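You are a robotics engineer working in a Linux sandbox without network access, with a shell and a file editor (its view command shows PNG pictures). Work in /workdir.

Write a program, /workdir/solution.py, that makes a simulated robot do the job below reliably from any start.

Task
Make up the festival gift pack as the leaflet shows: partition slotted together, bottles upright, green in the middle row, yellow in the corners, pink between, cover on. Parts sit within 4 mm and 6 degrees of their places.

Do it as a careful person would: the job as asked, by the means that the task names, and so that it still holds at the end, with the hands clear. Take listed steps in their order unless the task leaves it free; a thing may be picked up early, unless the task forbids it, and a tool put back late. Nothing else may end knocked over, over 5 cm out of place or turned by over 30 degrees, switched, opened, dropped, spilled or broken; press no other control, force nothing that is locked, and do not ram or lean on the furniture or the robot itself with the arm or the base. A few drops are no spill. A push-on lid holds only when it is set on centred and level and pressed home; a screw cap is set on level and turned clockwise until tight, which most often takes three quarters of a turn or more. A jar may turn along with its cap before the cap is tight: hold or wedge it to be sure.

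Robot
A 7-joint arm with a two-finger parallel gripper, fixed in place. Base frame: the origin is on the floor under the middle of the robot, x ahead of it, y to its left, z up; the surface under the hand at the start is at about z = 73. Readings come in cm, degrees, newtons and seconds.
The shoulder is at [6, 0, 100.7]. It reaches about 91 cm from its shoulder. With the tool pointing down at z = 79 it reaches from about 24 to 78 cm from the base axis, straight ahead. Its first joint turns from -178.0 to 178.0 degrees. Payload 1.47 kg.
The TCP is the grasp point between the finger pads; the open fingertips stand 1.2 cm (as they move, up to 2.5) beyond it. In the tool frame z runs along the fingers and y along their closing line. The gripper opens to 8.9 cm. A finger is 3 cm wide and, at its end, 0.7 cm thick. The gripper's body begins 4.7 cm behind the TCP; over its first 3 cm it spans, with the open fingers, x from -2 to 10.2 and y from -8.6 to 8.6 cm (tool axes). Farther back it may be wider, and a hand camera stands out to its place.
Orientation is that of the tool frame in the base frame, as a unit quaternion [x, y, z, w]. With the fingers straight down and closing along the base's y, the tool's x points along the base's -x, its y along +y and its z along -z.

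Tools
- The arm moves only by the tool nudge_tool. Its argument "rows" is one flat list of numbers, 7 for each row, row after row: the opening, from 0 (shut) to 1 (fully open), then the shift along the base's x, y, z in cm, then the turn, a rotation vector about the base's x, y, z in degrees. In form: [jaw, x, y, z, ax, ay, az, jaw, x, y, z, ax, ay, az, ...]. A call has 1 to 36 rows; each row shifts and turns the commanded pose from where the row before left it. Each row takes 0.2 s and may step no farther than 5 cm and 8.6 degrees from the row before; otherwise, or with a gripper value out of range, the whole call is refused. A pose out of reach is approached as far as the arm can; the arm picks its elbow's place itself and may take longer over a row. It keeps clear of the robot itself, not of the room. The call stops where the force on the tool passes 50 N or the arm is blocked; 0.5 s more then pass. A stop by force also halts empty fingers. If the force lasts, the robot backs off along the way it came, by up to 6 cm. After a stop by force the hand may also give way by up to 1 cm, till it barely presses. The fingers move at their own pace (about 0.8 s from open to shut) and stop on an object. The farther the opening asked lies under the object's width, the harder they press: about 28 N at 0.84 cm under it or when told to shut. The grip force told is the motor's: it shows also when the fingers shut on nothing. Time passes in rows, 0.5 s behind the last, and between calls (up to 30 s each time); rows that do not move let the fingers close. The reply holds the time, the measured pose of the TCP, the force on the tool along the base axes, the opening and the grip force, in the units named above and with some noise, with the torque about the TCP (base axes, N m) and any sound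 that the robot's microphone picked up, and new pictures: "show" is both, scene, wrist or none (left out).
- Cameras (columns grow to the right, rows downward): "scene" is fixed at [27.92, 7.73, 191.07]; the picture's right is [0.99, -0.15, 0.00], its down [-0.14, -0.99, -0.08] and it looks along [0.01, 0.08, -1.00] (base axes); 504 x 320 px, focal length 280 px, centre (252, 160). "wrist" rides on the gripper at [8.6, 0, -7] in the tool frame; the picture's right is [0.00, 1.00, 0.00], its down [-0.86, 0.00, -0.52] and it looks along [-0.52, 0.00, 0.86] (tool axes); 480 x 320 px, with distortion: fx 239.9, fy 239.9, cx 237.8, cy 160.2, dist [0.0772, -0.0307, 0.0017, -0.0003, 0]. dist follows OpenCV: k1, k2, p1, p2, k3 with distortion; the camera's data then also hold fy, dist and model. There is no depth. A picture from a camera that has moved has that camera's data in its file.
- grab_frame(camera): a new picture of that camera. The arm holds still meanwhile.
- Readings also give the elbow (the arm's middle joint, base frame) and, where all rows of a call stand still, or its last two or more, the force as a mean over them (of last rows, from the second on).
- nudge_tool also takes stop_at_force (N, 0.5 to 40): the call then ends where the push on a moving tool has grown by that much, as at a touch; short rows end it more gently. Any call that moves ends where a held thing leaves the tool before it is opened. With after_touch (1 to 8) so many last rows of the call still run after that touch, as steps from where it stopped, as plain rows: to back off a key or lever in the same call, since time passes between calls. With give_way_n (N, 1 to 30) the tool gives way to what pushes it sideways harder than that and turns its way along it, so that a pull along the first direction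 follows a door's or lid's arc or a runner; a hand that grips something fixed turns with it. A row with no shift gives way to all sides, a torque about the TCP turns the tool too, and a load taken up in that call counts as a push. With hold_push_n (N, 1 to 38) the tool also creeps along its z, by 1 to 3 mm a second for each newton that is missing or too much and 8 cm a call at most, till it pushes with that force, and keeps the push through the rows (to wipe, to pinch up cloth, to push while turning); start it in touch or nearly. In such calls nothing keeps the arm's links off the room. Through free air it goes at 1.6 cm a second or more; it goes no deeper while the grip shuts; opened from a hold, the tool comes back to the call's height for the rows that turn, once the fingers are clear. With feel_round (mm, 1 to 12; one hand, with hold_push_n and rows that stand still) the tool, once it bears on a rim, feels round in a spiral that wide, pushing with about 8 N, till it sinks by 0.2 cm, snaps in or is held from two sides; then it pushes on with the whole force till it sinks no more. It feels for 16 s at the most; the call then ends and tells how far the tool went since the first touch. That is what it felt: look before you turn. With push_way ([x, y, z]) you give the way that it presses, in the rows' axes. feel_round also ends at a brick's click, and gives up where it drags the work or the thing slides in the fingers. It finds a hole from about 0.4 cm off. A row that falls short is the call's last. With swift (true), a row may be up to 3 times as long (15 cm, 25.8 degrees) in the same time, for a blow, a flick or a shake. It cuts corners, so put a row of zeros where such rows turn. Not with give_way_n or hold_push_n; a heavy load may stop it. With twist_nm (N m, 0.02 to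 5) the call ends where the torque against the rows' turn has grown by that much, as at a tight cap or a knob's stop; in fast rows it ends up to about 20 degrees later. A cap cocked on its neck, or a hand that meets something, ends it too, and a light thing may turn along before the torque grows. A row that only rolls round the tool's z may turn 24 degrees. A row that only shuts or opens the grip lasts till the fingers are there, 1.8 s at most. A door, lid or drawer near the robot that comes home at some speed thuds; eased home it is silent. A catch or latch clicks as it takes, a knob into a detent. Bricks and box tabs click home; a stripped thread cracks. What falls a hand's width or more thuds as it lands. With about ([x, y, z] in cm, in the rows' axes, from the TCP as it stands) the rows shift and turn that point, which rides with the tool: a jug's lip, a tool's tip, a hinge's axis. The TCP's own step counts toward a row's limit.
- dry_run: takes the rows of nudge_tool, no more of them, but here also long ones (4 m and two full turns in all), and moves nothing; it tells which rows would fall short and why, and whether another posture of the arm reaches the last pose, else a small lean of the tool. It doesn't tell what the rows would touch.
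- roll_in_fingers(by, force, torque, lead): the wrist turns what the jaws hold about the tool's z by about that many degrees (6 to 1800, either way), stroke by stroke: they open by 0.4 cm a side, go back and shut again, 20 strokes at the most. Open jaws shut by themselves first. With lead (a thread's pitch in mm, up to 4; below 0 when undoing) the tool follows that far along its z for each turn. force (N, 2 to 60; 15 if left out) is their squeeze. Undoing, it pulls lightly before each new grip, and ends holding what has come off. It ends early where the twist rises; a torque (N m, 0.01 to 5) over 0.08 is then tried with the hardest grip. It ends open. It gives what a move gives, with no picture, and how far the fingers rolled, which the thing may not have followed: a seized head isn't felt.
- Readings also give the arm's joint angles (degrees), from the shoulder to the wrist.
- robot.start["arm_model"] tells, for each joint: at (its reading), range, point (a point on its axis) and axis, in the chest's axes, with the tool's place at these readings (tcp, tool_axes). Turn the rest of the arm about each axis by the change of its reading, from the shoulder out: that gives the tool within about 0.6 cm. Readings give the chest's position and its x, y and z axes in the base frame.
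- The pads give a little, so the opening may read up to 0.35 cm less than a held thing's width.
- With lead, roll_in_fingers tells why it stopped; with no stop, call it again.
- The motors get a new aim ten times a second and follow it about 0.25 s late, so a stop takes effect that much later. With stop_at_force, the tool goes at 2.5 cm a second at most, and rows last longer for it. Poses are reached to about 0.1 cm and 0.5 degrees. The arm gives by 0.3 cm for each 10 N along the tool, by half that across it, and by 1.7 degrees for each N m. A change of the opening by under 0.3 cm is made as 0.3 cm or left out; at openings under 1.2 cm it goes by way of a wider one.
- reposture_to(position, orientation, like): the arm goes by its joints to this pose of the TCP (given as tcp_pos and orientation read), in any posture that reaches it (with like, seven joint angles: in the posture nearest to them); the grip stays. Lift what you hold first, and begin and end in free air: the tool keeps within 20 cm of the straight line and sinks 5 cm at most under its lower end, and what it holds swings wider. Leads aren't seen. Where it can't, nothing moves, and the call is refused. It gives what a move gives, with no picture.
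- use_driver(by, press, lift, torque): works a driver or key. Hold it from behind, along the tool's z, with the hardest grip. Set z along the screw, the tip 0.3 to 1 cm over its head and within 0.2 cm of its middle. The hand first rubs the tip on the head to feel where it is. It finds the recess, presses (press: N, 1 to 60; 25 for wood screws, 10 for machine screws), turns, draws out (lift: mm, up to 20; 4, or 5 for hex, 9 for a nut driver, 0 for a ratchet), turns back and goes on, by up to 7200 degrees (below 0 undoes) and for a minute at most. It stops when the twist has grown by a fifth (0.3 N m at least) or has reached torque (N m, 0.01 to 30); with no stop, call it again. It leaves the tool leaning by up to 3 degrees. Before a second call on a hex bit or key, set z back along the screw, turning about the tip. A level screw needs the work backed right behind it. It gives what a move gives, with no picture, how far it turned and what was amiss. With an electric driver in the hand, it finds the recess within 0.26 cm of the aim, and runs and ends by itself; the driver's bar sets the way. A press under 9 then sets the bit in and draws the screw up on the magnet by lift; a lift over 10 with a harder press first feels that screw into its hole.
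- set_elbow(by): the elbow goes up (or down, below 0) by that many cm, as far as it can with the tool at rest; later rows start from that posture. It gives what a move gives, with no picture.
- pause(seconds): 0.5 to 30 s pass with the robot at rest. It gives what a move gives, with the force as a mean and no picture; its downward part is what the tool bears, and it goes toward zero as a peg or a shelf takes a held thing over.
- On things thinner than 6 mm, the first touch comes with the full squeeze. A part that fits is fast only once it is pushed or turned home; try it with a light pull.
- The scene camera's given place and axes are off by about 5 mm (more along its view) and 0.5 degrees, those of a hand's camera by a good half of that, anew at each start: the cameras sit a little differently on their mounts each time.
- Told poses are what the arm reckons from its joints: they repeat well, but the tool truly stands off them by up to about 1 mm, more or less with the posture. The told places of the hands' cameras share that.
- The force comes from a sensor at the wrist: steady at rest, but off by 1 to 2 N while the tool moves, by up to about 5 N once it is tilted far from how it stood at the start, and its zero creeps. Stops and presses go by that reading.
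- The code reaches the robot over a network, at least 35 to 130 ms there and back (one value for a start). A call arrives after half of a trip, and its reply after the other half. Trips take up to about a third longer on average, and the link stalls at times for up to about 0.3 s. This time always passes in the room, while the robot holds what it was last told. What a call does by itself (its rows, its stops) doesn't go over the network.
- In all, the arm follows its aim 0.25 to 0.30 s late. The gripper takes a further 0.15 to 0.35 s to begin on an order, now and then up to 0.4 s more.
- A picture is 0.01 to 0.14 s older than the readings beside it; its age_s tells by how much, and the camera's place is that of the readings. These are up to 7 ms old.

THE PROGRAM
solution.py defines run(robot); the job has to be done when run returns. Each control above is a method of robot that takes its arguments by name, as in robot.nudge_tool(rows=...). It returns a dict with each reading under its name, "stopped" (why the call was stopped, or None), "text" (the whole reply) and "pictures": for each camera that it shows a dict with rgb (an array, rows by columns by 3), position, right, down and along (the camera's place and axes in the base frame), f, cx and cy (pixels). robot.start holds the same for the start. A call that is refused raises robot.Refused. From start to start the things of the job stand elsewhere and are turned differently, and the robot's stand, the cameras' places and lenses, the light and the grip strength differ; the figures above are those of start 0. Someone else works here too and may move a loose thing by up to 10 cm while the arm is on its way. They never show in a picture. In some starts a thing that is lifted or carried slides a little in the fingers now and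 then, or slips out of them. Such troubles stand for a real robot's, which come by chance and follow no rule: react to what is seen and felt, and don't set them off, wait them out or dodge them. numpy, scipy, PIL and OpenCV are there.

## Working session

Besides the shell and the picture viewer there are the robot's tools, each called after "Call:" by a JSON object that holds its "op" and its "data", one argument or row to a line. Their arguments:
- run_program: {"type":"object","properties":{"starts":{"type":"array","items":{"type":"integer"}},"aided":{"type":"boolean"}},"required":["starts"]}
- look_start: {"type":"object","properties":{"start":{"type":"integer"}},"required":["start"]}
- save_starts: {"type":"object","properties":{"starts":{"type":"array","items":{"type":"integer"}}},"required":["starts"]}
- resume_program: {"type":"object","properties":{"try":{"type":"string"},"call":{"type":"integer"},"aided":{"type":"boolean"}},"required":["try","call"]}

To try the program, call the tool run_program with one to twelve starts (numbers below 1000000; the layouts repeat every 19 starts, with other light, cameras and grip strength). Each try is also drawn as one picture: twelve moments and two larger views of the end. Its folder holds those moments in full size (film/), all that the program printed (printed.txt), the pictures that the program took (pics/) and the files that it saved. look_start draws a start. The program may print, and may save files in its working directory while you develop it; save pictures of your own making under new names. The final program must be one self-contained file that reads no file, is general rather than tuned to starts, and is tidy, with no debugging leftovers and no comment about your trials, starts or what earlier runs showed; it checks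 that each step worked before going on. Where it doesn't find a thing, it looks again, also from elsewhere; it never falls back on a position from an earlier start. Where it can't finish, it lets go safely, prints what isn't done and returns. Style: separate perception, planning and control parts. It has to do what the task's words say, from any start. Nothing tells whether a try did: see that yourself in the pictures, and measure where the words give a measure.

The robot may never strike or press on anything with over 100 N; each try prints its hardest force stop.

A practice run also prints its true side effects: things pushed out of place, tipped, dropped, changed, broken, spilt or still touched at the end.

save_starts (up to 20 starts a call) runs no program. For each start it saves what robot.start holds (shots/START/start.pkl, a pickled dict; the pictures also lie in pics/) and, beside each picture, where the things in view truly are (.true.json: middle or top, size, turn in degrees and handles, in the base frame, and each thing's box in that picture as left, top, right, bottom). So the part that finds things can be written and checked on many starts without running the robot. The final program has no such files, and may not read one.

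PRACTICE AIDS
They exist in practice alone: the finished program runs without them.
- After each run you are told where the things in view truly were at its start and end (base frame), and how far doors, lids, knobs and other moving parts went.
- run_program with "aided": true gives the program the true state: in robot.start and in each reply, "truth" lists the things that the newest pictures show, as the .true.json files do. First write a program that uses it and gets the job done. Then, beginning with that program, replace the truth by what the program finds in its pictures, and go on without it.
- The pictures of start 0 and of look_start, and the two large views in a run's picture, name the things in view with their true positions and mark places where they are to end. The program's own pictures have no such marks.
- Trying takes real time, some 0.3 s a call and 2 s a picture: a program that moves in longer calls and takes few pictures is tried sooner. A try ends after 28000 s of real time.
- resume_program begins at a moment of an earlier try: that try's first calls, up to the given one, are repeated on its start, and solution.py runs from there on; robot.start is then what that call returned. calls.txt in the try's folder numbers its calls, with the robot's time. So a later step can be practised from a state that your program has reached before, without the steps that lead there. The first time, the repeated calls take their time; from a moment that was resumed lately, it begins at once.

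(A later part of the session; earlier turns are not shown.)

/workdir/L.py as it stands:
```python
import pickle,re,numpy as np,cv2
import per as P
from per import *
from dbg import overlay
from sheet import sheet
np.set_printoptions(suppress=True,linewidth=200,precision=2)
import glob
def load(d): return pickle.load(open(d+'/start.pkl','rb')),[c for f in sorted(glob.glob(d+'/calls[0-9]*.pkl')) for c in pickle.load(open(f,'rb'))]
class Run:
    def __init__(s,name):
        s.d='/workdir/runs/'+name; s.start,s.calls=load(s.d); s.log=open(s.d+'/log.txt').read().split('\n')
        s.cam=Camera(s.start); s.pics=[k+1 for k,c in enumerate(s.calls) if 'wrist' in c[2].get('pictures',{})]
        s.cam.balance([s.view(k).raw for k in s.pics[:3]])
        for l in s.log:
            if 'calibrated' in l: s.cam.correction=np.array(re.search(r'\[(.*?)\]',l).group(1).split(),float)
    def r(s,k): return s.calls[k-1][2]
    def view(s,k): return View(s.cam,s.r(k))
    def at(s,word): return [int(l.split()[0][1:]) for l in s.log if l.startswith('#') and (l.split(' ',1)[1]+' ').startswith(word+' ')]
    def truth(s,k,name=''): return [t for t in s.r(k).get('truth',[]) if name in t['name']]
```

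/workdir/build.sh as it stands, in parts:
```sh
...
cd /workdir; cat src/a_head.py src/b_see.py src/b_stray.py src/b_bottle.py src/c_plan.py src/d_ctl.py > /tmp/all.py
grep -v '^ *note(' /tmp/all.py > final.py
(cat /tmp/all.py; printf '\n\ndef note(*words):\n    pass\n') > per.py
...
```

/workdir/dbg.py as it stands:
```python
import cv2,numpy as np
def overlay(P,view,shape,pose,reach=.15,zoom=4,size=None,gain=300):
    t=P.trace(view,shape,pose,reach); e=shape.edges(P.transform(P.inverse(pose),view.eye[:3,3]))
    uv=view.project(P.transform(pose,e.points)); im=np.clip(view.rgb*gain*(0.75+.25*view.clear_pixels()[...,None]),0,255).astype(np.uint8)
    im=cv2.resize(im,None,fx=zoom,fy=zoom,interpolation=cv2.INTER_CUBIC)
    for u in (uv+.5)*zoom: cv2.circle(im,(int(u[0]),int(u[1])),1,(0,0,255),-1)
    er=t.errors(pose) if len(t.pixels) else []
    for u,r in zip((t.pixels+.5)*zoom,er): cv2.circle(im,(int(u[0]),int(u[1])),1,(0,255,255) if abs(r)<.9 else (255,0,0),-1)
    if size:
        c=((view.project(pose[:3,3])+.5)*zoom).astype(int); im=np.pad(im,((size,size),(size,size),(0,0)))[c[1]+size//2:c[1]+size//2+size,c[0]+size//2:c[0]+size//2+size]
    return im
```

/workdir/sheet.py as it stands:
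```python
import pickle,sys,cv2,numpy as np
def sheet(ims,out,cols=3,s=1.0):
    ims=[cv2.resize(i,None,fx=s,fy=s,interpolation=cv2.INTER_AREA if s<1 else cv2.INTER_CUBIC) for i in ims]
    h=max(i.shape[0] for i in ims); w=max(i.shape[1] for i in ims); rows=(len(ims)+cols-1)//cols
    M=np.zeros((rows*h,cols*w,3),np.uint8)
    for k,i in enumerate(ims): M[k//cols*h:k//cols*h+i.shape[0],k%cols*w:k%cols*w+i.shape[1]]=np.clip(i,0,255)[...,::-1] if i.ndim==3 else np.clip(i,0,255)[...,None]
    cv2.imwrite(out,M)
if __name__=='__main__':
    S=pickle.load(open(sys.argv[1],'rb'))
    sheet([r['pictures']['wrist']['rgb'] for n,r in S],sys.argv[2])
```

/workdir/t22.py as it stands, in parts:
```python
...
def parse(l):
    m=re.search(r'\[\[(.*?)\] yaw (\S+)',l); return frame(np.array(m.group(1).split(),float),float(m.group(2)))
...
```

```bash
cd /workdir; sed -n 481,960p src/d_ctl.py
```

```text
        centre = seat[:3, 3] - 4 * unit(self.planner.bearing(seat[:3, 3]))
        stations = [self.planner.station(centre + side * aside * unit(yaw_of(seat) + turn), distance) for side in (1, -1)]
        return list(self.visit(stations, FULL_GAP))

    def inspect(self, place):
        """Looks at a place from two sides, and if need be from two more. Tells whether its part sits in it."""
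        for distance, aside, turn in ((24, 5, 90), (28, 7, 45)):
            views = self.views_of(self.base @ place.pose, distance, aside, turn)
            if place.handling is not COVER and not self.update_base(views):
                self.seek_base()
            elif place in self.review_cells(views) if place.handling is BOTTLE else self.shows(views, place):
                return True
        self.packed.pop(place, None)
        return False

    def review_partition(self):
        """Strikes the strips that no longer sit in their places off the list."""
        self.slotted = [place for place in self.slotted if self.inspect(place)]

    def review_pack(self):
        """Looks over all of the cells once more."""
        views = self.views_of(raised(self.base, BOTTLE_HEIGHT - BASE_DEPTH), 27, 4)
        seen = self.review_cells(views) if self.update_base(views) else {}
        for cell in self.cells:
            if cell not in seen:
                self.inspect(cell)

    def review_cells(self, views):
        """Measures the bottles that the views show in cells of their colour, and returns those cells."""
        caps = find_caps(views, self.base @ frame((0, 0, BOTTLE_HEIGHT - BASE_DEPTH)), np.add(LIP_HALF, 1))
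        seen = {cell: inverse(self.base) @ found.pose for colour, found in caps for cell in self.cells
                if colour == cell.kind and separation(self.base @ cell.pose, found.pose)[0] < 0.8}
        note('cells', len(seen), len(self.packed), [(self.cells.index(c), (p - c.pose)[:3, 3]) for c, p in seen.items()])
        self.packed.update(seen)
        return seen

    def off_centre(self):
        """The cells whose bottles stand too far from their middles."""
        return [cell for cell, pose in self.packed.items() if apart(pose, cell.pose) > 0.25]

    def shows(self, views, place):
        """Whether the views show a strip or the cover in its place."""
        seat = self.base @ place.pose
        if place.handling is STRIP:
            found = fit(views, StripShape(place.kind), seat, (0, 0.3, 0.3, 0, 0, 1), (0.3, 0.15))
        else:
            found = fit(views, CoverShape, seat, (0.3, 0.3, 0.5, 2, 2, 2))
        length, turn = separation(seat, found.pose)
        note('inspect', place.kind, found.support, (inverse(seat) @ found.pose)[:3, 3], turn)
        return found.holds() and length < 0.4 and turn < 2.0


# =============================================================================
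# Control: the job
# =============================================================================
ATTEMPTS = 10                   # at one place


class Job:
    """Fills the leaflet's places one by one."""

    def __init__(self, robot):
        camera = Camera(robot.start)
        self.planner = Planner(robot.start, camera)
        self.arm = Arm(robot, camera, self.planner)
        self.places = leaflet()
        self.lookout = Lookout(self.arm, self.places)

    @property
    def to_do(self):
        return [place for place in self.places if place not in self.lookout.slotted and place not in self.lookout.packed]

    def run(self):
        self.lookout.survey()
        self.lookout.calibrate()
        self.lookout.locate_crate()
        self.lookout.seek_cover()
        self.slot_partition()
        self.pack_bottles()
        self.fill(self.places[-1], self.pick_cover)

    def slot_partition(self):
        """Puts the strips in, also any that has come out again. After a failure it first looks for a fallen one."""
        failures = 0
        for _ in range(8 * STRIP_COUNT):
            place = self.to_do[0]
            if place.handling is not STRIP:
                return
            if failures == ATTEMPTS:
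                break
            with self.attempt(place):
                if not (failures and self.pick_fallen_strip(place, patient=failures == 1)):
                    self.pick_strip(place)
                self.put(place)
            failures = 0 if self.lookout.inspect(place) else failures + 1
            if not failures:
                self.lookout.slotted.append(place)
        raise GiveUp('the partition could not be slotted together')

    def pack_bottles(self):
        """Fills the cells, and goes over them again till all of the bottles are seen in their places."""
        for _ in range(3):
            for cell in self.lookout.cells:
                if cell in self.to_do:
                    with contextlib.suppress(NotYet):
                        self.fill(cell, self.pick_bottle)
                    self.tidy()
            self.lookout.review_pack()
            self.tidy()
            if self.to_do[0].handling is COVER:
                return
        raise GiveUp('not all of the bottles could be packed')

    def fill(self, place, pick):
        for _ in range(ATTEMPTS):
            with self.attempt(place):
                pick(place)
                self.put(place)
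            if self.lookout.inspect(place):
                return
        raise GiveUp(f'the {place.name} could not be put in its place')

    def tidy(self):
        """Centres the bottles that have shifted in their cells."""
        for _ in range(2):
            for cell in self.lookout.off_centre():
                with self.attempt(cell):
                    self.centre_bottle(cell)
                self.lookout.inspect(cell)

    @contextlib.contextmanager
    def attempt(self, place):
        try:
            yield
        except Mishap as mishap:
            print(f'{place.name}: {mishap}')
            note('MISHAP', mishap)
            self.withdraw()
            if isinstance(mishap, Jam) and place.handling is STRIP:
                self.lookout.review_partition()

    # ---- picking -------------------------------------------------------------
    def pick_strip(self, place):
        lookout, part = self.lookout, None
        for part in lookout.standing_strips(place.kind):
            if grip := lookout.obstacles(part).choose(self.planner.rack_grips(part, place, lookout.base), part):
                break
        else:
            if part is None:
                raise Mishap(f'no {place.name} stands in the rack')
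            return self.recover_strip(part, place)
        view = self.arm.view_from(grip.hover(part, 5.6), grip.opening)
        found = fit([view], StripShape(place.kind), part, (0, 0.3, 0, 0, 0, 0), (0.3, 0.15))
        note('strip hover', grip.lean, grip.depth, grip.aside, grip.lead_in[0].depth, grip.lead_in[0].askew, found)
        if not found.holds(0.5):
            raise Mishap('the strip is no longer where it was')
        self.take(found.pose, grip, place)

    def pick_bottle(self, place):
        lookout, part = self.lookout, None
        lookout.fallen.pop(place.kind, None)
        if lookout.lacks(place.kind):
            lookout.count_bottles()
        if lookout.lacks(place.kind):
            part = self.recover_bottle(place.kind)
        if lookout.is_blocked(place):
            raise NotYet('a fallen bottle lies over the cell')
        self.take(*self.approach_bottle(lookout.next_bottle(place.kind) if part is None else part, place), place)

    def approach_bottle(self, part, place):
        """Brings the open fingers over a bottle's cap. Returns its exact pose and the grip for it."""
        grip = self.planner.bottle_grip(part, place, self.lookout.base)
        stations = [shifted(grip.pose(part), 5 * unit(yaw_of(grip.pose(part))) + [0, 0, 11]), grip.hover(part, 3.55)]
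        views = list(self.lookout.visit(stations, BOTTLE.opening))
        found = fit_cap(views, part)
        note('cap', grip.lean, found)
        if not found.holds() or place.kind not in [colour_at(view, found.pose) for view in views]:
            raise Mishap('the bottle is no longer where it was')
        return found.pose, grip

    def pick_cover(self, place):
        if not self.lookout.seek_cover():
            raise GiveUp('the cover could not be found again')
        part = self.lookout.cover
        grip = self.planner.cover_grip(part, place, self.lookout.base)
        view = self.arm.view_from(raised(grip.pose(part), 4.5), COVER.opening)
        found = fit([view], CoverShape, part, (0.3, 0.3, 0.3, 0, 0, 1))
        note('cover hover', grip.lean, found)
        if not found.holds():
            raise Mishap('the cover is no longer where it was')
        self.take(found.pose, grip, place)

    def take(self, part, grip, place):
        """Grasps a part and lifts it to the carrying height."""
        way = self.planner.way_out(grip, part, place, self.lookout.base)
        self.grasp(part, grip, place.handling, way)
        self.arm.follow([pose for start, end, pace in zip(way, way[1:], (1.2, 2.0, 2.0)) for pose in straight(start, end, pace)])
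        if self.arm.gap > 1.1 * place.handling.width + 0.2:
            raise Mishap('the part does not sit right in the fingers')

    def grasp(self, part, grip, handling, way):
        """Shuts the fingers on a part from just above it."""
        arm = self.arm
        if not all(arm.creep(pose) for pose in grip.way_in(part)):
            raise Mishap('the fingers met something on their way down')
        arm.follow([arm.aim], 0.0, rest=5)
        note('gripped', arm.gap, (inverse(arm.pose) @ part)[:3, 3])
        if arm.gap < handling.width / 2:
            arm.follow([arm.aim], grip.opening, rest=3)
            raise Mishap('the fingers did not get hold of the part')
        arm.load = Load(handling, grip.held(part, arm.pose), way)
        if handling is STRIP:
            self.lookout.racked = self.lookout.neighbours(part)

    # ---- placing -------------------------------------------------------------
    def put(self, place):
        """Sets the load into its place; where it jams, the base is measured anew and the aim varied."""
        arm, lookout = self.arm, self.lookout
        turn, _ = self.planner.way_round(place, lookout.base, arm.load.held)

        def seat(x=0.0, y=0.0):
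            return lookout.base @ place.pose @ frame((x, y, 0), turn) @ inverse(arm.load.held)

        for offset in ((0, 0), (0, 0), (0.13, 0), (-0.13, 0), (0, 0.15), (0, -0.15)):
            stations = self.planner.stations_over_base(raised(seat(), place.drop), lookout.base)
            if not any(lookout.update_base([self.look_past_load(station)]) for station in stations):
                raise Mishap('the base is no longer where it was')
            over = raised(seat(*offset), place.drop)
            arm.swing(over, 2.0, rest=2)
            if arm.touches(raised(seat(*offset), place.handling.entry + 1.6), 5.0, 0.5):
                raise Mishap('something is in the way over the pack')
            if arm.lower_into(seat(*offset), place.handling.slide):
                note('home', True, (arm.pose - seat())[:3, 3])
                arm.let_go()
                return
            note('AGAIN')
            arm.rise(over[2, 3])
        raise Jam('the part does not go into its place')

    def centre_bottle(self, cell):
        part, grip = self.approach_bottle(self.lookout.base @ self.lookout.packed[cell], cell)
        self.set_over(part, grip, BOTTLE, (self.lookout.base @ cell.pose)[:3, 3])

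    def set_over(self, part, grip, handling, position):
        """Lifts a part a little and sets it down again at a position close by."""
        arm, start = self.arm, grip.pose(part)
        self.grasp(part, grip, handling, [start] + [raised(start, 0.8)] * 3)
        seat = shifted(start, position - transform(arm.pose, arm.load.held[:3, 3]))
        note('CENTRE', (seat - start)[:3, 3])
        arm.follow(straight(arm.aim, raised(start, 0.8), 0.4) + straight(raised(start, 0.8), raised(seat, 0.8), 0.2))
        if not arm.lower_into(seat, handling.slide):
            raise Mishap('the part does not settle')
        arm.let_go()

    def look_past_load(self, station):
        """The view from a station. If the cover is held, the view also tells how it now sits in the fingers."""
        view, load = self.arm.view_from(station), self.arm.load
        if load.handling is COVER:
            found = fit([view], CoverShape, view.tool @ load.held, (0.3, 0.3, 1, 1, 1, 3))
            note('in hand', found.support, (inverse(view.tool @ load.held) @ found.pose)[:3, 3], separation(view.tool @ load.held, found.pose)[1])
            if found.holds():
                load.held = inverse(view.tool) @ found.pose
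        return view

    # ---- when something went wrong -------------------------------------------
    def pick_fallen_strip(self, place, patient):
        """Takes up a strip of the place's kind that has fallen. Tells whether it did.

        If patient, it leaves one that is hard to get at till its like are out of the rack, and out of the way.
        """
        lookout = self.lookout
        lookout.seek_cover()
        part = lookout.seek_fallen_strip(place.kind, sum(other.kind == place.kind for other in self.to_do))
        if part is None or patient and lookout.can_wait(part, place.kind) and not self.face_grip(part, place.kind):
            return False
        self.recover_strip(part, place)
        return True

    def recover_strip(self, part, place):
        """Takes up a strip that doesn't stand free in the rack, or else moves it to where another attempt can."""
        lookout, grip = self.lookout, self.face_grip(part, place.kind)
        if grip is None and lies_flat(part) and self.pinch_edges(part, place.kind):
            part = self.lay_on_cover(part)
            grip = self.face_grip(part, place.kind)
        if grip is None:
            if any(move(part, place) for move in (self.tip_onto_cover, self.push_endwise, self.shift_cover, self.slide)):
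                raise Mishap('the fingers could not take the fallen strip as it lay')
            raise GiveUp('a strip has fallen where the fingers cannot get round it')
        note('raising', part, roll_of(part), 'lean', grip.lean, 'depth', grip.depth, 'askew', grip.askew, 'along', grip.along, grip.opening)
        lookout.go_to(grip.hover(part, 10), grip.opening)
        self.take(part, grip, place)
        self.regrip(place, grip.turn)

    def face_grip(self, part, kind):
        return self.lookout.obstacles(part).choose(self.planner.face_grips(part, kind, self.lookout.cover), part)

    def rest_for(self, part):
        """Where the face of a lying strip is laid for the fingers to get round it."""
        return face_of(self.lookout.cover @ jutting_from_cover(part))

    def pinch_edges(self, part, kind):
        """Takes up a lying strip by its edges. Tells whether it could."""
        arm, lookout, face = self.arm, self.lookout, face_of(part)
        grip = lookout.obstacles_over_bed(part).choose(self.planner.edge_grips(face, kind, self.rest_for(part)), face)
        if grip is None:
            return False
        lookout.go_to(grip.hover(face, 10), grip.opening)
        if not arm.creep(grip.hover(face, 0.9)):
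            return False
        bearing = {}
        if arm.touches(grip.hover(face, -1.2), 3.0, 0.15):      # the fingertips have to stay on the table as they close
            bearing = {'hold_push_n': 4.0}
            arm.follow([arm.aim], rest=8, **bearing)
        note('edge touch', bearing, grip.lean, grip.along, grip.askew, roll_of(face), (inverse(grip.pose(face)) @ arm.pose)[:3, 3], arm.wrench[0])
        arm.follow([arm.aim], grip.opening - 1.8, rest=5, **bearing)
        note('edges', arm.gap, arm.wrench[0], (inverse(grip.pose(face)) @ arm.pose)[:3, 3])
        start = arm.aim
        if arm.gap < arm.opening + 0.3:
            arm.follow([raised(start, 1.0)], grip.opening, rest=3)
            return False
        clear = self.planner.within_reach(at_least(start, lookout.table + CARRY_HEIGHT + 4))
        arm.load = Load(FLAT_STRIP, grip.held(face, arm.pose), [start, clear, clear, clear])
        arm.follow(straight(start, raised(start, 1.5), 0.4))
        arm.opening = 0.0
        arm.rise(clear[2, 3])
        return True

    def lay_on_cover(self, part):
        """Lays the pinched strip where the fingers can get round it, and returns its new pose."""
        rest = jutting_from_cover(part)
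        return self.set_on_cover([face_of(rest)]) @ inverse(face_of(rest)) @ rest

    def regrip(self, place, turn):
        """Stands the held strip on the cover, between the open fingers, and takes it anew by its middle."""
        part = self.set_on_cover([STANDING_ON_COVER, STANDING_ON_COVER @ frame(yaw=180)])
        self.take(part, self.planner.strip_grip(part, place, self.lookout.base, [turn]), place)

    def set_on_cover(self, poses):
        """Sets the load down at the handiest of some poses on the cover, and returns where it now is."""
        return self.set_down(self.planner.spot_on_cover(self.lookout.cover, poses, self.arm.load.held))

    def set_down(self, part):
        arm = self.arm
        seat = part @ inverse(arm.load.held)
        arm.swing(self.planner.within_reach(raised(seat, 5)), 2.0, rest=2)
        if not arm.touches(raised(seat, 1.5), 4.0) and not arm.touches(raised(seat, -1.2), 4.0, 0.25):
            if arm.load.handling is not FLAT_STRIP:     # which tips in the fingers rather than push back
                raise Mishap('there is nothing to set the part on')
        note('laid', (arm.pose - seat)[:3, 3], separation(arm.pose, seat)[1], arm.reply['joint angles'])
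        arm.let_go()
        return part

    def tip_onto_cover(self, part, place):
        """Takes a strip that is upside down and lets it tip over on the cover. Tells whether it could."""
        grip = self.face_grip(upended(part), place.kind)
        if grip is None or lies_flat(part) and self.lookout.bears(part):
            return False
        note('TIP', grip)
        self.lookout.go_to(grip.hover(upended(part), 10), grip.opening)
        self.take(upended(part), grip, place)
        self.set_on_cover([LEANING_ON_COVER, LEANING_ON_COVER @ frame(yaw=180)])
        self.arm.glide(self.arm.aim @ frame((0, 0, -4)), 0.5, opening=3.0)
        return True

    def push_endwise(self, part, place):
        """Pushes a leaning strip along till its far end stands free. Tells whether it could."""
        top = part if abs(roll_of(part)) < 90 else upended(part)
        for length in (3.5, -3.5, 5.5, -5.5) if abs(roll_of(top)) < 70 else ():
            push = self.lookout.obstacles(part).choose(self.planner.pushing_grips(top, place.kind, length), top)
            if push and self.face_grip(shifted(top, length * unit(yaw_along(top))), place.kind):
                note('PUSH', length, push)
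                self.lookout.go_to(push.hover(top, 10), push.opening)
                if self.arm.creep(push.way_in(top)[0]):
                    self.arm.touches(push.pose(top), 4.0)
                    self.arm.glide(shifted(self.arm.aim, -0.3 * length * unit(yaw_along(top))), 0.5)
                    return True
        return False

    def shift_cover(self, part, place):
        """Moves the cover along its board, away from a fallen strip. Tells whether there was room to."""
        lookout, cover = self.lookout, self.lookout.cover
        board = lookout.board()
        side = -np.sign(transform(inverse(board), lookout.base[:3, 3])[0])
        shift = side * 5.0 - transform(inverse(board), cover[:3, 3])[0]
        x, y, _ = np.abs(transform(inverse(cover), face_of(part)[:3, 3])) - [*COVER_HALF, 0]
        if side * shift < 1.5 or not 0 < max(x, y) < 9:
            return False
        note('SHIFT COVER', shift)
        grip = self.planner.cover_grip(cover, self.places[-1], lookout.base)
        lookout.go_to(grip.hover(cover, 4), grip.opening)
        self.set_over(cover, grip, COVER, transform(cover, (shift, 0, 0)))
        return True

    def slide(self, part, place):
        """Draws a lying strip along under the shut fingertips. Tells whether there was room to."""
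        arm, lookout, planner = self.arm, self.lookout, self.planner
        face, obstacles = levelled(face_of(part)), lookout.obstacles_over_bed(part)
        if not lies_flat(part):
            return False
        shift = planner.freeing_shift(face, place.kind, obstacles, lookout.bed(part), self.rest_for(part))
        if shift is None:
            return False
        grip = obstacles.choose(planner.touching_grips(face, place.kind, shift), face)
        note('SLIDE', shift, grip)
        if grip is None:
            return False
        lookout.go_to(grip.hover(face, 5), grip.opening)
        if arm.touches(grip.hover(face, -1.5), 3.0, 0.25):
            arm.follow([arm.aim] * 3 + straight(arm.aim, shifted(arm.aim, shift), 0.25), hold_push_n=4.0)
        return True

    def recover_bottle(self, colour):
        """Gets a missing bottle to stand, and returns its pose; None if it isn't found or can't be got at yet."""
        arm, lookout, planner = self.arm, self.lookout, self.planner
        lookout.seek_cover()
        part = lookout.seek_stray_bottle(colour)
        if part is None or part[2, 2] > 0.99:
            return None if part is None else frame(part[:3, 3])
        obstacles = lookout.obstacles(part, floor=0.0)
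        if grip := obstacles.choose(planner.righting_grips(part), part):
            self.lift_bottle(part, grip, (lookout.cover @ STANDING_ON_COVER)[:3, 3])
            part = self.set_on_cover([frame((0, COVER_HALF[1] - 3.2, BOTTLE_HEIGHT), yaw) for yaw in range(0, 360, 10)])
            arm.glide(arm.aim @ frame((0, 0, -5)), 1.0)
            arm.rise(part[2, 3] + 11)
            return part
        crate = lookout.point(lookout.crate, BOARD)
        if grip := obstacles.choose(planner.side_grips(part, range(-114, 115, 12)), part):
            spot = planner.spot_on_crate(crate, lookout.obstacles(frame(crate), floor=-9), grip)
            if spot is not None:
                self.lift_bottle(part, grip, crate)
                self.set_down(spot)
                raise Mishap('the fallen bottle had to be laid on the crate first')
        lookout.fallen[colour] = part
        return None

    def lift_bottle(self, part, grip, goal):
        """Takes up a fallen bottle and carries it, leaning as it was, till it is over a position."""
        arm, start = self.arm, grip.pose(part)
        note('righting', part, grip, tilt_of(start), self.planner.twist(start))
        height = self.lookout.table + CARRY_HEIGHT + BOTTLE_HEIGHT + 2 - grip.depth
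        clear = self.planner.within_reach(at_least(raised(start, 6), height))
        handling = FALLEN_BOTTLE if grip.depth > CAP_HEIGHT else replace(BOTTLE, opening=grip.opening)
        self.lookout.go_to(grip.hover(part, 10), grip.opening)
        self.grasp(part, grip, handling, [start, raised(start, 6), clear, clear])
        arm.rise(clear[2, 3])
        over = frame((*goal[:2], clear[2, 3]), self.planner.homeward(goal) - yaw_of(start)) @ frame(turn=rotation_of(start))
        arm.swing(self.planner.within_reach(over), 2.0)

    def withdraw(self):
        """Puts back what the hand holds, if anything, and takes the hand up into free air."""
        arm = self.arm
        try:
            if arm.load:
                start, lifted, clear, inner = arm.load.way
                arm.rise(inner[2, 3])
                arm.swing(inner, 2.0)
                arm.follow(straight(inner, clear, 2.0) + straight(clear, lifted, 2.0))
                arm.touches(raised(start, -0.3), 4.0)
        except Mishap as mishap:
            print(f'While putting a part back: {mishap}')
            if arm.load:
                arm.touches(raised(arm.aim, self.lookout.table + 3 - arm.aim[2, 3]), 4.0)
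        if arm.load:
            arm.let_go()
        for _ in range(3):
            with contextlib.suppress(Mishap):
                arm.rise(self.lookout.table + TRAVEL_HEIGHT)


def run(robot):
    job = Job(robot)
    try:
        job.run()
    except (GiveUp, Mishap, robot.Refused) as trouble:
        print(f'Stopped: {trouble}.')
        print('Not put in place:', ', '.join(place.name for place in job.to_do))
        with contextlib.suppress(Mishap, robot.Refused):
            job.withdraw()
    else:
        print('The gift pack is made up.')
```

```bash
cd /workdir; cat endcheck.py; python endcheck.py 049; ls runs | tail -15; cat lg2.sh
```

```text
"""dev: end errors from the truth in an aided run's last pictures"""
import sys,glob,os
from L import *
def check(name):
    R=Run(name); tr=R.r(len(R.calls)).get('truth',[])
    for k in R.pics[-2:]:
        for t in R.r(k).get('truth',[]):
            if not any(t['name']==u['name'] and np.linalg.norm(np.subtract(t['centre'],u['centre']))<.5 for u in tr): tr=tr+[t]
    b=[t for t in tr if 'base' in t['name']]
    if not b: return print(name,'no base')
    B=frame(b[0]['centre'],b[0]['yaw']); worst={}
    for t in tr:
        if t is b[0]: continue
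        p=transform(inverse(B),t['centre']); key={'khus':'green','rose':'pink','mang':'yellow','long':'long','shor':'short','gift':'cover'}.get(t['name'][:4])
        if not key: continue
        d=min(np.linalg.norm(p[:2]-pl.pose[:2,3]) for pl in leaflet() if pl.kind==key)
        w=worst.setdefault(key,[0,0,0]); w[0]+=1; w[1]=max(w[1],d); w[2]=max(w[2],t['tilt'])
    print(name,' '.join(f"{k}:{v[0]}/{v[1]:.2f}/{v[2]}" for k,v in worst.items()))
for d in sorted(glob.glob(f'/workdir/runs/{sys.argv[1]}_*')): check(os.path.basename(d))
049_start60 cover:1/0.00/0 long:2/0.07/0 short:3/0.06/0 yellow:3/0.15/0 pink:2/0.17/0 green:4/0.10/0
049_start61 cover:1/0.14/0 long:2/0.07/0 short:3/0.07/0 yellow:3/0.09/0 pink:2/0.08/0 green:4/0.17/0
049_start62 cover:1/0.14/0 long:2/0.10/0 short:3/0.14/0 yellow:3/0.16/0 pink:2/0.16/0 green:4/0.19/0
049_start63 cover:1/0.00/0 long:2/0.12/0 short:3/0.12/0 yellow:3/0.12/0 pink:2/0.09/0 green:4/0.13/0
049_start64 cover:1/0.10/0 long:2/0.04/0 short:3/0.02/0 yellow:3/0.18/0 pink:2/0.31/0 green:4/0.14/0
049_start65 cover:1/0.10/0 long:2/0.08/0 short:3/0.14/0 yellow:3/0.08/0 pink:2/0.08/0 green:4/0.18/0
049_start66 cover:1/0.00/0 long:2/0.08/0 short:3/0.10/0 yellow:3/0.13/0 pink:2/0.05/0 green:4/0.09/0
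049_start67 cover:1/0.20/0 long:2/0.16/0 short:3/0.19/0 yellow:3/0.22/0 pink:2/0.21/0 green:4/0.23/0
049_start68 cover:1/0.14/0 long:2/0.12/0 short:3/0.10/0 yellow:3/0.33/0 pink:2/0.13/0 green:4/0.31/0
049_start69 cover:1/0.10/0 long:2/0.07/0 short:3/0.10/1 yellow:3/0.21/0 pink:2/0.16/0 green:4/0.25/0
047_start6
048_start1
048_start12
048_start14
048_start16
049_start60
049_start61
049_start62
049_start63
049_start64
049_start65
049_start66
049_start67
049_start68
049_start69
#!/bin/bash
# lg2.sh RUN from to [regex]
awk -v a=$2 -v b=$3 '{k=$1; sub(/#/,"",k); if (k+0>=a && k+0<=b) print}' runs/$1/log.txt | grep -E "${4:-DROPPED|TRUTH|measured|edge|raising|laid|MISHAP|REFUS|SLIDE|SHIFT|PUSH|TIP|standing|AGAIN|home}" | sed -E 's/ +/ /g; s/np.float64//g; s/\]> \[\[.*//; s/(\.[0-9]{2})[0-9]+/\1/g; s/ \[\[.*sup/ sup/; s/ sd .*//' | cut -c1-${5:-170}
```

```bash
cd /workdir; ./lg2.sh 049_start68 0 999 'cells|CENTRE|inspect|in hand' 420 | tail -22; echo; ./lg2.sh 049_start64 0 999 'cells|CENTRE|inspect' 420 | tail -10; ls runs/049_start68; cat L.py
```

```text
#40 inspect long 1.00 [-0. 0.02 -0.12] 0.07
#60 inspect long 0.99 [ 0. -0.02 -0.07] 0.09
#80 inspect short 1.00 [-0. 0.04 -0.22] 0.22
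#100 inspect short 1.00 [ 0. 0.01 -0.25] 0.38
#123 inspect short 1.00 [ 0. -0.03 -0.34] 0.24
#140 cells 1 0 ((0 [-0.03 0.05 -0.06]))
#156 cells 2 1 ((1 [-0.05 0.07 0.02]) (0 [-0.02 0.03 0.05]))
#172 cells 2 2 ((0 [-0.1 0.04 0.02]) (2 [-0.18 -0.02 -0.04]))
#188 cells 2 3 ((3 [-0.01 0.06 0. ]) (1 [-0.07 0.07 -0.03]))
#204 cells 5 4 ((0 [-0.04 0.07 0.04]) (3 [-0.02 0.09 -0.05]) (1 [-0.09 0.12 0.07]) (2 [-0.18 -0.01 -0.01]) (4 [ 0.04 0.08 -0.05]))
#220 cells 6 5 ((1 [-0.07 0.12 0.1 ]) (3 [-0.06 0.1 0.1 ]) (2 [-0.17 -0.01 0.1 ]) (0 [-0.03 0.08 0.11]) (4 [ 0.04 0.07 -0.04]) (5 [-0.16 -0.04 0.01]))
#236 cells 5 6 ((1 [-0.06 0.05 -0.02]) (0 [-0.03 0.03 -0.03]) (2 [-0.17 -0.02 -0.06]) (6 [-0.09 0.06 -0.01]) (4 [ 0.06 0.03 -0.05]))
#252 cells 8 7 ((2 [-0.21 -0.03 -0.04]) (3 [-0.01 0.08 -0.05]) (1 [-0.05 0.09 -0.05]) (0 [-0.04 0.06 -0.07]) (6 [-0.08 0.08 -0.04]) (7 [ 0.01 0.09 -0.04]) (5 [-0.16 -0.06 -0.04]) (4 [ 0.05 0.05 -0.05]))
#268 cells 6 8 ((1 [-0.16 0.12 0.08]) (2 [-0.2 0.01 0.09]) (0 [-0.12 0.09 0.12]) (7 [-0.11 0.18 0.12]) (4 [0. 0.07 0. ]) (8 [-0.16 -0.07 0.02]))
#284 cells 6 9 ((0 [-0.07 0.06 0.02]) (3 [-0.03 0.1 -0.03]) (1 [-0.09 0.09 -0.01]) (5 [-0.19 -0.05 -0.08]) (4 [-0.02 0.06 -0.09]) (9 [-0.01 0. -0. ]))
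#300 cells 4 10 ((2 [-0.19 -0.04 -0.01]) (6 [-0.13 0.06 0.01]) (8 [-0.16 -0.14 0.02]) (10 [-0.02 0.09 0.06]))
#316 cells 8 11 ((0 [-0.08 0.05 -0.02]) (3 [-0.04 0.06 -0.01]) (1 [-0.07 0.07 -0. ]) (7 [-0.02 0.07 0.04]) (4 [ 0.01 0.05 -0.02]) (5 [-0.17 -0.09 0.02]) (11 [-0.15 0.07 0.09]) (9 [-0.01 -0.03 -0.03]))
#319 cells 11 12 ((3 [-0.03 0.08 -0.02]) (1 [-0.07 0.09 -0.01]) (2 [-0.21 -0.02 -0.04]) (0 [-0.04 0.06 -0.04]) (6 [-0.09 0.09 -0.04]) (7 [-0.01 0.1 -0.02]) (5 [-0.17 -0.06 0. ]) (4 [ 0.05 0.06 -0.02]) (11 [-0.13 0.12 -0.04]) (10 [-0. 0.13 -0.03]) (8 [-0.16 -0.07 -0.04]))
#322 cells 6 12 ((3 [-0.04 0.1 -0.05]) (0 [-0.1 0.06 -0.05]) (1 [-0.1 0.09 -0.03]) (4 [-0.03 0.07 -0.12]) (5 [-0.2 -0.05 -0.11]) (9 [-0.02 0.01 -0.04]))
#329 in hand 0.94 [ 0.04 -0.08 -0.01] 0.54
#338 inspect cover 1.00 [-0.01 -0.13 -0.02] 0.35

#213 cells 3 4 ((0 [0.09 0.02 0.06]) (1 [-0.01 0.08 0. ]) (4 [-0.16 -0.01 0. ]))
#229 cells 4 5 ((1 [-0.05 0.06 -0. ]) (3 [ 0.02 -0.01 -0.07]) (5 [ 0.06 -0.11 -0.05]) (4 [-0.19 -0.02 -0.01]))
#245 cells 6 6 ((0 [ 0.1 -0.01 0.03]) (2 [ 0.12 -0.02 0.04]) (1 [-0.01 0.04 0.01]) (6 [ 0.09 -0. 0.01]) (4 [-0.17 -0.05 0.07]) (5 [ 0.07 -0.15 0.07]))
#261 cells 6 7 ((1 [-0.04 0.04 0.06]) (3 [ 0.04 -0. 0.02]) (0 [ 0.08 -0.01 0.07]) (6 [0.07 0.01 0.05]) (7 [0.03 0.08 0.03]) (5 [ 0.05 -0.14 0.07]))
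#277 cells 5 8 ((2 [0.13 0.01 0.04]) (0 [ 0.14 0.02 -0.01]) (6 [ 0.12 0.03 -0.02]) (4 [-0.1 -0. -0.03]) (8 [ 0. -0.02 0.03]))
#293 cells 7 9 ((3 [-0.02 0.04 0.08]) (2 [0.16 0.04 0.17]) (7 [0.04 0.18 0.13]) (5 [ 0.06 -0.1 0.1 ]) (4 [-0.16 -0.01 0.13]) (9 [0.02 0.01 0.13]) (8 [-0.03 -0.02 0.14]))
#310 cells 6 10 ((2 [0.15 0.02 0.05]) (0 [0.14 0.02 0.04]) (6 [0.12 0.05 0.03]) (4 [-0.12 -0.01 0.07]) (10 [0.03 0.05 0.05]) (8 [ 0.02 -0.01 0.04]))
#326 cells 7 11 ((2 [ 0.04 0.06 -0.01]) (3 [ 0. 0.08 -0.02]) (6 [0.04 0.07 0.01]) (7 [ 0.02 0.14 -0.02]) (10 [-0.03 0.07 0.04]) (9 [0.05 0.06 0.01]) (11 [0.07 0.14 0.02]))
#329 cells 12 12 ((2 [0.18 0.04 0.16]) (0 [0.15 0.04 0.12]) (1 [0.03 0.09 0.09]) (3 [ 0.1 0.04 -0.02]) (6 [0.12 0.08 0.11]) (7 [0.09 0.14 0.07]) (5 [ 0.13 -0.09 0.04]) (4 [-0.11 0. 0.08]) (10 [0.08 0.09 0.18]) (11 [ 0.17 0.11 -0.11]) (9 [0.12 0.04 0.01]) (8 [ 0. -0.02 0.03]))
#345 inspect cover 0.99 [-0.04 0.03 -0.03] 0.20
calls.txt
calls00.pkl
calls01.pkl
calls02.pkl
calls03.pkl
film
film.png
log.txt
pics
printed.txt
solution.py
start.pkl
import pickle,re,numpy as np,cv2
import per as P
from per import *
from dbg import overlay
from sheet import sheet
np.set_printoptions(suppress=True,linewidth=200,precision=2)
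import glob
def load(d): return pickle.load(open(d+'/start.pkl','rb')),[c for f in sorted(glob.glob(d+'/calls[0-9]*.pkl')) for c in pickle.load(open(f,'rb'))]
class Run:
    def __init__(s,name):
        s.d='/workdir/runs/'+name; s.start,s.calls=load(s.d); s.log=open(s.d+'/log.txt').read().split('\n')
        s.cam=Camera(s.start); s.pics=[k+1 for k,c in enumerate(s.calls) if 'wrist' in c[2].get('pictures',{})]
        s.cam.balance([s.view(k).raw for k in s.pics[:3]])
        for l in s.log:
            if 'calibrated' in l: s.cam.correction=np.array(re.search(r'\[(.*?)\]',l).group(1).split(),float)
    def r(s,k): return s.calls[k-1][2]
    def view(s,k): return View(s.cam,s.r(k))
    def at(s,word): return [int(l.split()[0][1:]) for l in s.log if l.startswith('#') and (l.split(' ',1)[1]+' ').startswith(word+' ')]
    def truth(s,k,name=''): return [t for t in s.r(k).get('truth',[]) if name in t['name']]
```

```bash
cd /workdir; python -m pyflakes final.py 2>&1 | head; python -m pycodestyle --version; python -m pylint --version; python -m vulture --version; awk 'length>120' final.py | wc -l; wc -l final.py
cat > unused.py <<'E'
import ast,re,sys,collections
src=open('final.py').read(); t=ast.parse(src)
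names=collections.Counter(re.findall(r'[A-Za-z_]\w*',re.sub(r'""".*?"""|#[^\n]*','',src,flags=re.S)))
for n in ast.walk(t):
    if isinstance(n,(ast.FunctionDef,ast.ClassDef)) and names[n.name]<2: print('unused def',n.name)
    if isinstance(n,(ast.Import,ast.ImportFrom)):
        for a in n.names:
            if names[(a.asname or a.name).split('.')[0]]<2: print('unused import',a.name)
    if isinstance(n,ast.Attribute) and isinstance(n.ctx,ast.Store) and not any(isinstance(m,ast.Attribute) and m.attr==n.attr and isinstance(m.ctx,ast.Load) for m in ast.walk(t)): print('attr never read',n.attr)
    if isinstance(n,ast.FunctionDef):
        loads={m.id for m in ast.walk(n) if isinstance(m,ast.Name) and isinstance(m.ctx,ast.Load)}
        for m in ast.walk(n):
            if isinstance(m,ast.Name) and isinstance(m.ctx,ast.Store) and m.id not in loads and m.id!='_': print('unused var',n.name,m.id)
        for a in n.args.args:
            if a.arg not in loads and a.arg!='self': print('unused arg',n.name,a.arg)
for n in t.body:
    if isinstance(n,ast.Assign):
        for m in n.targets:
            if isinstance(m,ast.Name) and names[m.id]<2: print('unused const',m.id)
# defaults never overridden are not checked
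E
python unused.py; cat src/z_dev.py src/y_drop.py src/x_exp.py src/x_bot.py src/x_cov.py
```

```text
python3.13: No module named pyflakes
47
2430 final.py
unused arg edges eye
unused arg edges eye
unused arg shift_cover place


# ---- development wrapper ----
import pickle, traceback
np.set_printoptions(suppress=True, linewidth=220, precision=2)
_LOG = []; _CALLS = []
def _fmt(w):
    if isinstance(w, Fit):
        return f"[{w.pose[:3,3]} yaw {yaw_of(w.pose):.1f} tilt {tilt_of(w.pose):.1f} sup {w.support:.2f} n {w.matches} sd {np.round(w.doubt,3)}]"
    if isinstance(w, np.ndarray) and w.shape == (4, 4):
        return f"<{w[:3,3]} yaw {yaw_of(w):.1f} tilt {tilt_of(w):.1f}>"
    if isinstance(w, (float, np.floating)): return f"{w:.2f}"
    if isinstance(w, (list, tuple)): return '(' + ' '.join(_fmt(x) for x in w) + ')'
    return str(w)
def note(*words):
    _LOG.append(f"#{len(_CALLS)} " + ' '.join(_fmt(w) for w in words))
class _Spy:
    def __init__(s, robot): s._r = robot; s.start = robot.start; s.Refused = robot.Refused
    def __getattr__(s, name):
        f = getattr(s._r, name)
        def g(**k):
            try: r = f(**k)
            except s.Refused as e:
                _LOG.append(f"   REFUSED {name} {e}"); raise
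            _CALLS.append((name, k, r))
            extra = [l for l in r['text'].split('\n') if l.split(':')[0] not in ('time_s','tcp_pos','orientation','wrist_force','torque','finger_gap','gripper_force','joint angles','elbow','chest position','chest axes','mean force',"joints allow a turn about the tool's z of")]
            extra=[e for e in extra if 'changed by as much' not in e and 'stops so far' not in e]
            if extra or r['stopped'] and 'changed by as much' not in r['stopped']: _LOG.append(f"   #{len(_CALLS)} t={r['time_s']} {r['tcp_pos']} gap {r['finger_gap']} stop={(r['stopped'] or '')[:60]} {[e[:150] for e in extra if not e.startswith('stopped in row')]}")
            return r
        return g
_run = run
def run(robot):
    try: _run(_Spy(robot))
    except Exception: 
        _LOG.append(traceback.format_exc()); print(traceback.format_exc()[-600:])
    open('log.txt', 'w').write('\n'.join(_LOG) + '\n')
    pickle.dump(robot.start, open('start.pkl', 'wb'))
    for k in range(0, len(_CALLS), 100): pickle.dump(_CALLS[k:k + 100], open(f'calls{k // 100:02d}.pkl', 'wb'))


# ---- development: drops parts on purpose, by opening the fingers ----
import random
DROP = dict(strip=1.0, bottle=0.6, cover=1.0, early=0.4, only=None, rows=(7, 30))
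class _Dropper:
    def __init__(s, robot):
        s._r = robot; s.start = robot.start; s.Refused = robot.Refused; s.left = None; s.job = None; s.done = set()
        s.rnd = random.Random(int(abs(sum(robot.start['tcp_pos'])) * 100) + SEED); s.load = None
    def __getattr__(s, name): return getattr(s._r, name)
    def nudge_tool(s, rows, **k):
        load = s.job.arm.load
        if load is not s.load:
            s.load = load; s.left = None
            key = len(s.job.to_do)
            if load and key not in s.done:
                s.done.add(key)
                kind = 'strip' if load.handling is STRIP else 'bottle' if load.handling is BOTTLE else 'cover'
                if s.rnd.random() < DROP[kind] if DROP['only'] is None else key in DROP['only']:
                    s.left = s.rnd.choice([3, 4, 4, 5, 6]) if s.rnd.random() < DROP['early'] * (kind == 'strip') else s.rnd.randrange(*DROP['rows'])
        R = np.array(rows).reshape(-1, 7)
        if s.left is None or not load: return s._r.nudge_tool(rows=rows, **k)
        if s.left >= len(R):
            s.left -= len(R); return s._r.nudge_tool(rows=rows, **k)
        R = R[:s.left + 3].copy(); R[s.left:, 0] = (load.handling.width + 0.45) / FULL_GAP
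        R = np.vstack([R, [R[-1, 0], 0, 0, 0, 0, 0, 0]]); n = s.left; s.left = None
        s._r.nudge_tool(rows=R.ravel().tolist())
        r = dict(s._r.nudge_tool(rows=[0.0] * 7)); r['stopped'] = 'dropped on purpose'
        note('DROPPED', n, r['tcp_pos'])
        return r
_Job = Job
class Job(_Job):
    def __init__(s, robot):
        d = _Dropper(robot); super().__init__(d); d.job = s
    def run(s):
        DROP.update(strip=1.0, early=0.6)
        L = s.lookout
        L.survey(); L.calibrate(); L.seek_cover()
        s.slot_partition()
    def pick_fallen_strip(s, place, patient):
        note('TRUTH', [(t['name'][:5], t['centre'], t['yaw'], t['tilt']) for t in s.arm.reply['truth'] if t['tilt'] > 4.5 and 'eaflet' not in t['name']])
        return super().pick_fallen_strip(place, patient)
    def run(s):
        rnd = s.arm.robot.rnd
        DROP.update(only=rnd.sample(range(2, 14), 3), rows=(7, 26))
        super().run()
    def lift_bottle(s, part, grip, goal):
        mid = transform(part, (0, 0, -6.2))
        note('TRUTH', [(np.subtract(mid, t['centre']), t['yaw'], t['tilt']) for t in s.arm.reply['truth'] if 'bottle' in t['name'] and np.linalg.norm(np.subtract(mid, t['centre'])) < 3])
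        super().lift_bottle(part, grip, goal)
    def run(s):
        DROP.update(only=[])
        s.dropped = set()
        super().run()
    def pick_bottle(s, place):
        raise GiveUp('strips only')
    def put(s, place):
        k = s.places.index(place); rnd = s.arm.robot.rnd; arm = s.arm
        if k in (0, 2, 3) and k not in s.dropped:
            s.dropped.add(k)
            spot = s.lookout.cover @ frame((rnd.uniform(-8, 8), COVER_HALF[1] - rnd.uniform(0.5, 3.5), STRIP_HEIGHT + rnd.uniform(1, 4)), rnd.uniform(-20, 20)) @ rolled(rnd.uniform(4, 12))
            pose = min((spot @ frame(yaw=y) @ inverse(arm.load.held) for y in (0, 180)), key=lambda p: s.planner.strain([p]))
            arm.swing(s.planner.within_reach(raised(pose, 3)), 2.0); arm.glide(s.planner.within_reach(pose), rest=2)
            arm.load = None
            arm.follow([arm.aim], 3.0, rest=5)
            note('DROPPED', spot)
            raise Mishap('dropped on purpose')
        super().put(place)
python3.13: No module named pycodestyle
python3.13: No module named pylint
python3.13: No module named vulture
```

```bash
cd /workdir; grep -n '.\{121,\}' src/a_head.py src/b_see.py src/b_stray.py src/b_bottle.py src/c_plan.py src/d_ctl.py | grep -v 'note(' | cut -c1-200
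```

```text
src/b_see.py:97:        flat = cv2.undistortPoints(((pixels - camera.centre) / camera.focal).reshape(-1, 1, 2), np.eye(3), camera.distortion)
src/b_see.py:434:            found = fit([view], BaseShape(bottles), nearest_way_round(pose, yaw), (1, 1, 0.5, 0, 0, 3), (0.8, 0.4, 0.15))
src/b_see.py:461:    return np.clip(top_hat(brightness(image) * np.where(grey, 0.5, 1).astype(np.float32), 0.9 / step) / 0.12, 0, 1) * tan * known
src/b_stray.py:56:        return self.view.rays(ends[(np.linalg.norm(ends[:, 0] - ends[:, 1], axis=1) > 16) & (sample(near, ends.mean(1)) > 0.5)])
src/b_stray.py:66:        scores.append(np.max([seen.borders(points - side * aside, points + side * aside).mean(1) for side in (1, -1)], 0))
src/b_stray.py:80:        lines = lines[(np.abs(lines[..., 2] - table - 6) < 6.5).all(1) & (length < 21.5) & (np.abs(along[:, 2]) < 0.6 * length)]
src/b_stray.py:97:    moves = small_moves(np.array([(x, 0, 0, roll, 0, 0) for x in np.arange(-room, room, 0.35) for roll in range(-120, 121, 12)]))
src/b_stray.py:108:    groups.append([((x - side * 0.23, 0, z + dz), (side, 0, 0)) for x, z in slots for side in (1, -1) for dz in (-0.9, 0, 0.9)])
src/b_stray.py:151:        scores[(np.linalg.norm(middles - middles[best], axis=1) < 1.5) & (poses[:, :3, 2] @ poses[best, :3, 2] > 0.8)] = 0
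src/b_stray.py:186:    return score > 0.12 and abs(roll_of(pose)) < 60 and fit(views, StripShape(kind), pose, EDGE_SLACK, (0.3, 0.15)).holds(0.7)
src/b_stray.py:190:    """Whether a strip is none of those known: no long edge of it lies on an upper edge of theirs, or it clearly leans."""
src/b_stray.py:194:    return not any((np.linalg.norm(transform(inverse(other) @ pose, edges)[..., 1:], axis=2) < 0.5).all(1).any() for other in known)
src/b_bottle.py:12:                ring = [(np.interp(depth, *BOTTLE_PROFILE) + 0.2) * unit(angle) - [0, 0, depth] for angle in range(0, 360, 30)]
src/b_bottle.py:26:    depths = np.array([0.4, 1.3, 2.9, 4.0, LABEL[0] - 0.8, LABEL[1] + 0.7, BOTTLE_HEIGHT - 0.5, 0, BOTTLE_HEIGHT, np.mean(LABEL)])
src/b_bottle.py:38:        ends = [seen.borders((centres + side * rim)[:, [k]], side * margin * along[:, [k]])[:, 0] for k, side in ((7, 1), (8, -1))]
src/b_bottle.py:40:        groups = [sides[:, :2].mean(1), sides[:, 2:5].mean(1), sides[:, 5:7].mean(1), *ends, (in_sight - 0.7 * coloured)[:, 0]]
src/b_bottle.py:54:    grid = spot + np.stack(np.meshgrid(np.arange(-28, 28.0), np.arange(-28, 28.0), np.arange(2, 21.0)), -1).reshape(-1, 3)
src/b_bottle.py:55:    filled = np.sort([seen.at(grid[:, None] + 0.7 * np.vstack([np.eye(3), -np.eye(3)]))[1].mean(1) for seen in maps], 0)[1:].mean(0)
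src/b_bottle.py:56:    leans = small_moves(np.array([(0, 0, 0, *tilt * unit(angle)) for tilt in range(0, 121, 12) for angle in range(0, 360, 12)]))
src/c_plan.py:174:               for back, thickness, width in zip(backs, np.interp(backs, knots, thicknesses), np.interp(backs, knots, widths))
src/c_plan.py:212:        slant = (self.depth + FINGER_HALF_WIDTH * abs(math.sin(math.radians(self.lean)))) * math.tan(math.radians(askew))
src/c_plan.py:384:        return self.easiest([Grip(turn, lean, 1.7, STRIP.opening) for turn in turns for lean in LEANS], part, place, base)
src/c_plan.py:404:                cost = 0.2 * self.effort(plain.skewed(askew), part, Place(kind, STANDING_ON_COVER), cover) + 0.1 * abs(askew)
src/c_plan.py:436:        pinches = [edge_grip(turn, lean, along, askew, play=1.5) for turn in (0, 180) for along in holds_along(kind)[::2]
src/c_plan.py:445:                if any(self.reaches(grip, goal) and obstacles.room(grip.pose(goal), grip.opening) > MARGIN for grip in pinches):
src/c_plan.py:451:        grips = [Grip(turn, lean, -0.8, 0.0, along) for turn in range(0, 360, 90) for lean in LEANS for along in holds_along(kind)]
src/c_plan.py:453:                                + self.strain([grip.pose(face), grip.pose(shifted(face, shift))]), grip) for grip in grips])
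src/c_plan.py:459:        for turn, lean, down, wide in itertools.product(range(0, 360, 90), LEANS, np.arange(0.5, STRIP_HEIGHT, 0.75), (0, 0.4, 0.8)):
src/c_plan.py:461:            start, middle, end = (Grip(turn, lean, depth, 0.0, behind + share * length, aside, -roll) for share in (-0.5, 0.3, 1))
src/c_plan.py:462:            options.append((0.1 * abs(lean) + 0.5 * abs(down - 3) + 2 * wide + self.strain([start.pose(part), end.pose(part)]),
src/c_plan.py:472:        return cheapest_first([(cost + self.strain([raised(spot @ inverse(held), 5)]), spot) for cost, spot in spots])[0]
src/c_plan.py:477:        return self.easiest([Grip(turn, lean, CAP_HEIGHT - 0.25, BOTTLE.opening) for lean in range(0, 31, 6)], part, place, base)
src/c_plan.py:489:                    options.append((cost - 2 * reach, HeadOnGrip(roll + 180 * (lean < 0), lean, depth + reach * along, opening, x, y)))
src/c_plan.py:501:        return cheapest_first([(cost + 0.1 * tilt_of(pose) + self.strain([pose]), grip) for (cost, grip), pose in zip(options, poses)
src/c_plan.py:510:            if obstacles.gaps(axis_of(spot)).min() > BOTTLE_RADIUS + 2 and obstacles.room(grip.pose(spot), FULL_GAP) > 1.5:
src/c_plan.py:520:        """The corners of the way from a grip up to the carrying height; the wide cover also comes in, past the leaflet."""
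src/d_ctl.py:181:            step = np.r_[np.clip(0.06 * push[:2], -0.1, 0.1), -0.12 if push[2] < 2.8 else 0.0 if push[2] < 4.0 else 0.08]
src/d_ctl.py:302:        if not sure(found) and (elsewhere := find_base(views[-1], self.base[2, 3], yaw_of(self.base), self.packed.values())):
src/d_ctl.py:343:        walls = [(self.base @ frame(unit(90 * side) * (LIP_HALF[side % 2] + 0.5), 90 * side), (0.5, LIP_HALF[1 - side % 2] + 1.0))
src/d_ctl.py:350:                          (raised(self.cover, -sunk), COVER_HALF), (raised(self.cover, KNOB_HEIGHT), (KNOB_RADIUS,) * 2)]
src/d_ctl.py:369:            for pose in sorted((pose for other, pose in self.racked if other == kind), key=lambda pose: -apart(pose, self.cover)):
src/d_ctl.py:393:            guesses = [guess for guess in find_fallen_strips(views, kind, self.table) if shows_strip(views, kind, *guess)] + guesses
src/d_ctl.py:482:        stations = [self.planner.station(centre + side * aside * unit(yaw_of(seat) + turn), distance) for side in (1, -1)]
src/d_ctl.py:551:        return [place for place in self.places if place not in self.lookout.slotted and place not in self.lookout.packed]
src/d_ctl.py:677:        self.arm.follow([pose for start, end, pace in zip(way, way[1:], (1.2, 2.0, 2.0)) for pose in straight(start, end, pace)])
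src/d_ctl.py:766:            if any(move(part, place) for move in (self.tip_onto_cover, self.push_endwise, self.shift_cover, self.slide)):
src/d_ctl.py:926:        over = frame((*goal[:2], clear[2, 3]), self.planner.homeward(goal) - yaw_of(start)) @ frame(turn=rotation_of(start))
```

```bash
cd /workdir; cat replay.py; cat ed.py; nproc; free -g | head -2
```

```text
"""dev: replays a run's own program on its recorded replies, and collects the fallen strips' states"""
import sys,pickle,glob,os,importlib.util,copy,io,contextlib
from multiprocessing import Pool
def states(d):
    sp=importlib.util.spec_from_file_location('m',d+'/solution.py'); m=importlib.util.module_from_spec(sp); sys.modules['m']=m; sp.loader.exec_module(m)
    start=pickle.load(open(d+'/start.pkl','rb')); calls=[c for f in sorted(glob.glob(d+'/calls[0-9]*.pkl')) for c in pickle.load(open(f,'rb'))]
    class End(BaseException): pass
    class Fake:
        Refused=type('Refused',(Exception,),{}); k=0
        def __getattr__(s,name):
            def g(**k):
                if s.k>=len(calls): raise End
                if calls[s.k][0]!=name:
                    if name=='reposture_to': raise s.Refused
                    raise End
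                s.k+=1; return calls[s.k-1][2]
            return g
    f=Fake(); f.start=start; out=[]
    old=m.Lookout.seek_fallen_strip
    def new(L,kind,count):
        p=old(L,kind,count)
        if p is not None:
            out.append(dict(name=os.path.basename(d),call=f.k,part=p,kind=kind,table=L.table,base=L.base,rack=L.rack,cover=L.cover,crate=L.crate,racked=L.racked,slotted=len(L.slotted),start={k:v for k,v in start.items()},correction=L.camera.correction))
        return p
    m.Lookout.seek_fallen_strip=new
    try:
        with contextlib.redirect_stdout(io.StringIO()): m._run(f)
    except End: pass
    except Exception as e: print(d,repr(e))
    return out
if __name__=='__main__':
    ds=[d for a in sys.argv[1:] for d in sorted(glob.glob(f'runs/{a}_*')) if os.path.exists(d+'/start.pkl')]
    os.makedirs('states',exist_ok=True)
    with Pool(4) as p:
        for d,o in zip(ds,p.imap(states,ds)): pickle.dump(o,open('states/'+os.path.basename(d)+'.pkl','wb')); print(d,len(o),end='; ')
def sub(path, old, new):
    s=open(path).read(); assert s.count(old)==1,(old,s.count(old)); open(path,'w').write(s.replace(old,new))
def span(path, a, b, new):
    s=open(path).read(); assert s.count(a)==1,(a,s.count(a)); i=s.index(a); j=s.index(b,i); open(path,'w').write(s[:i]+new+s[j:])
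A='src/a_head.py'; B='src/b_see.py'; C='src/c_plan.py'; D='src/d_ctl.py'
2
               total        used        free      shared  buff/cache   available
Mem:               3           0           2           0           0           3
```

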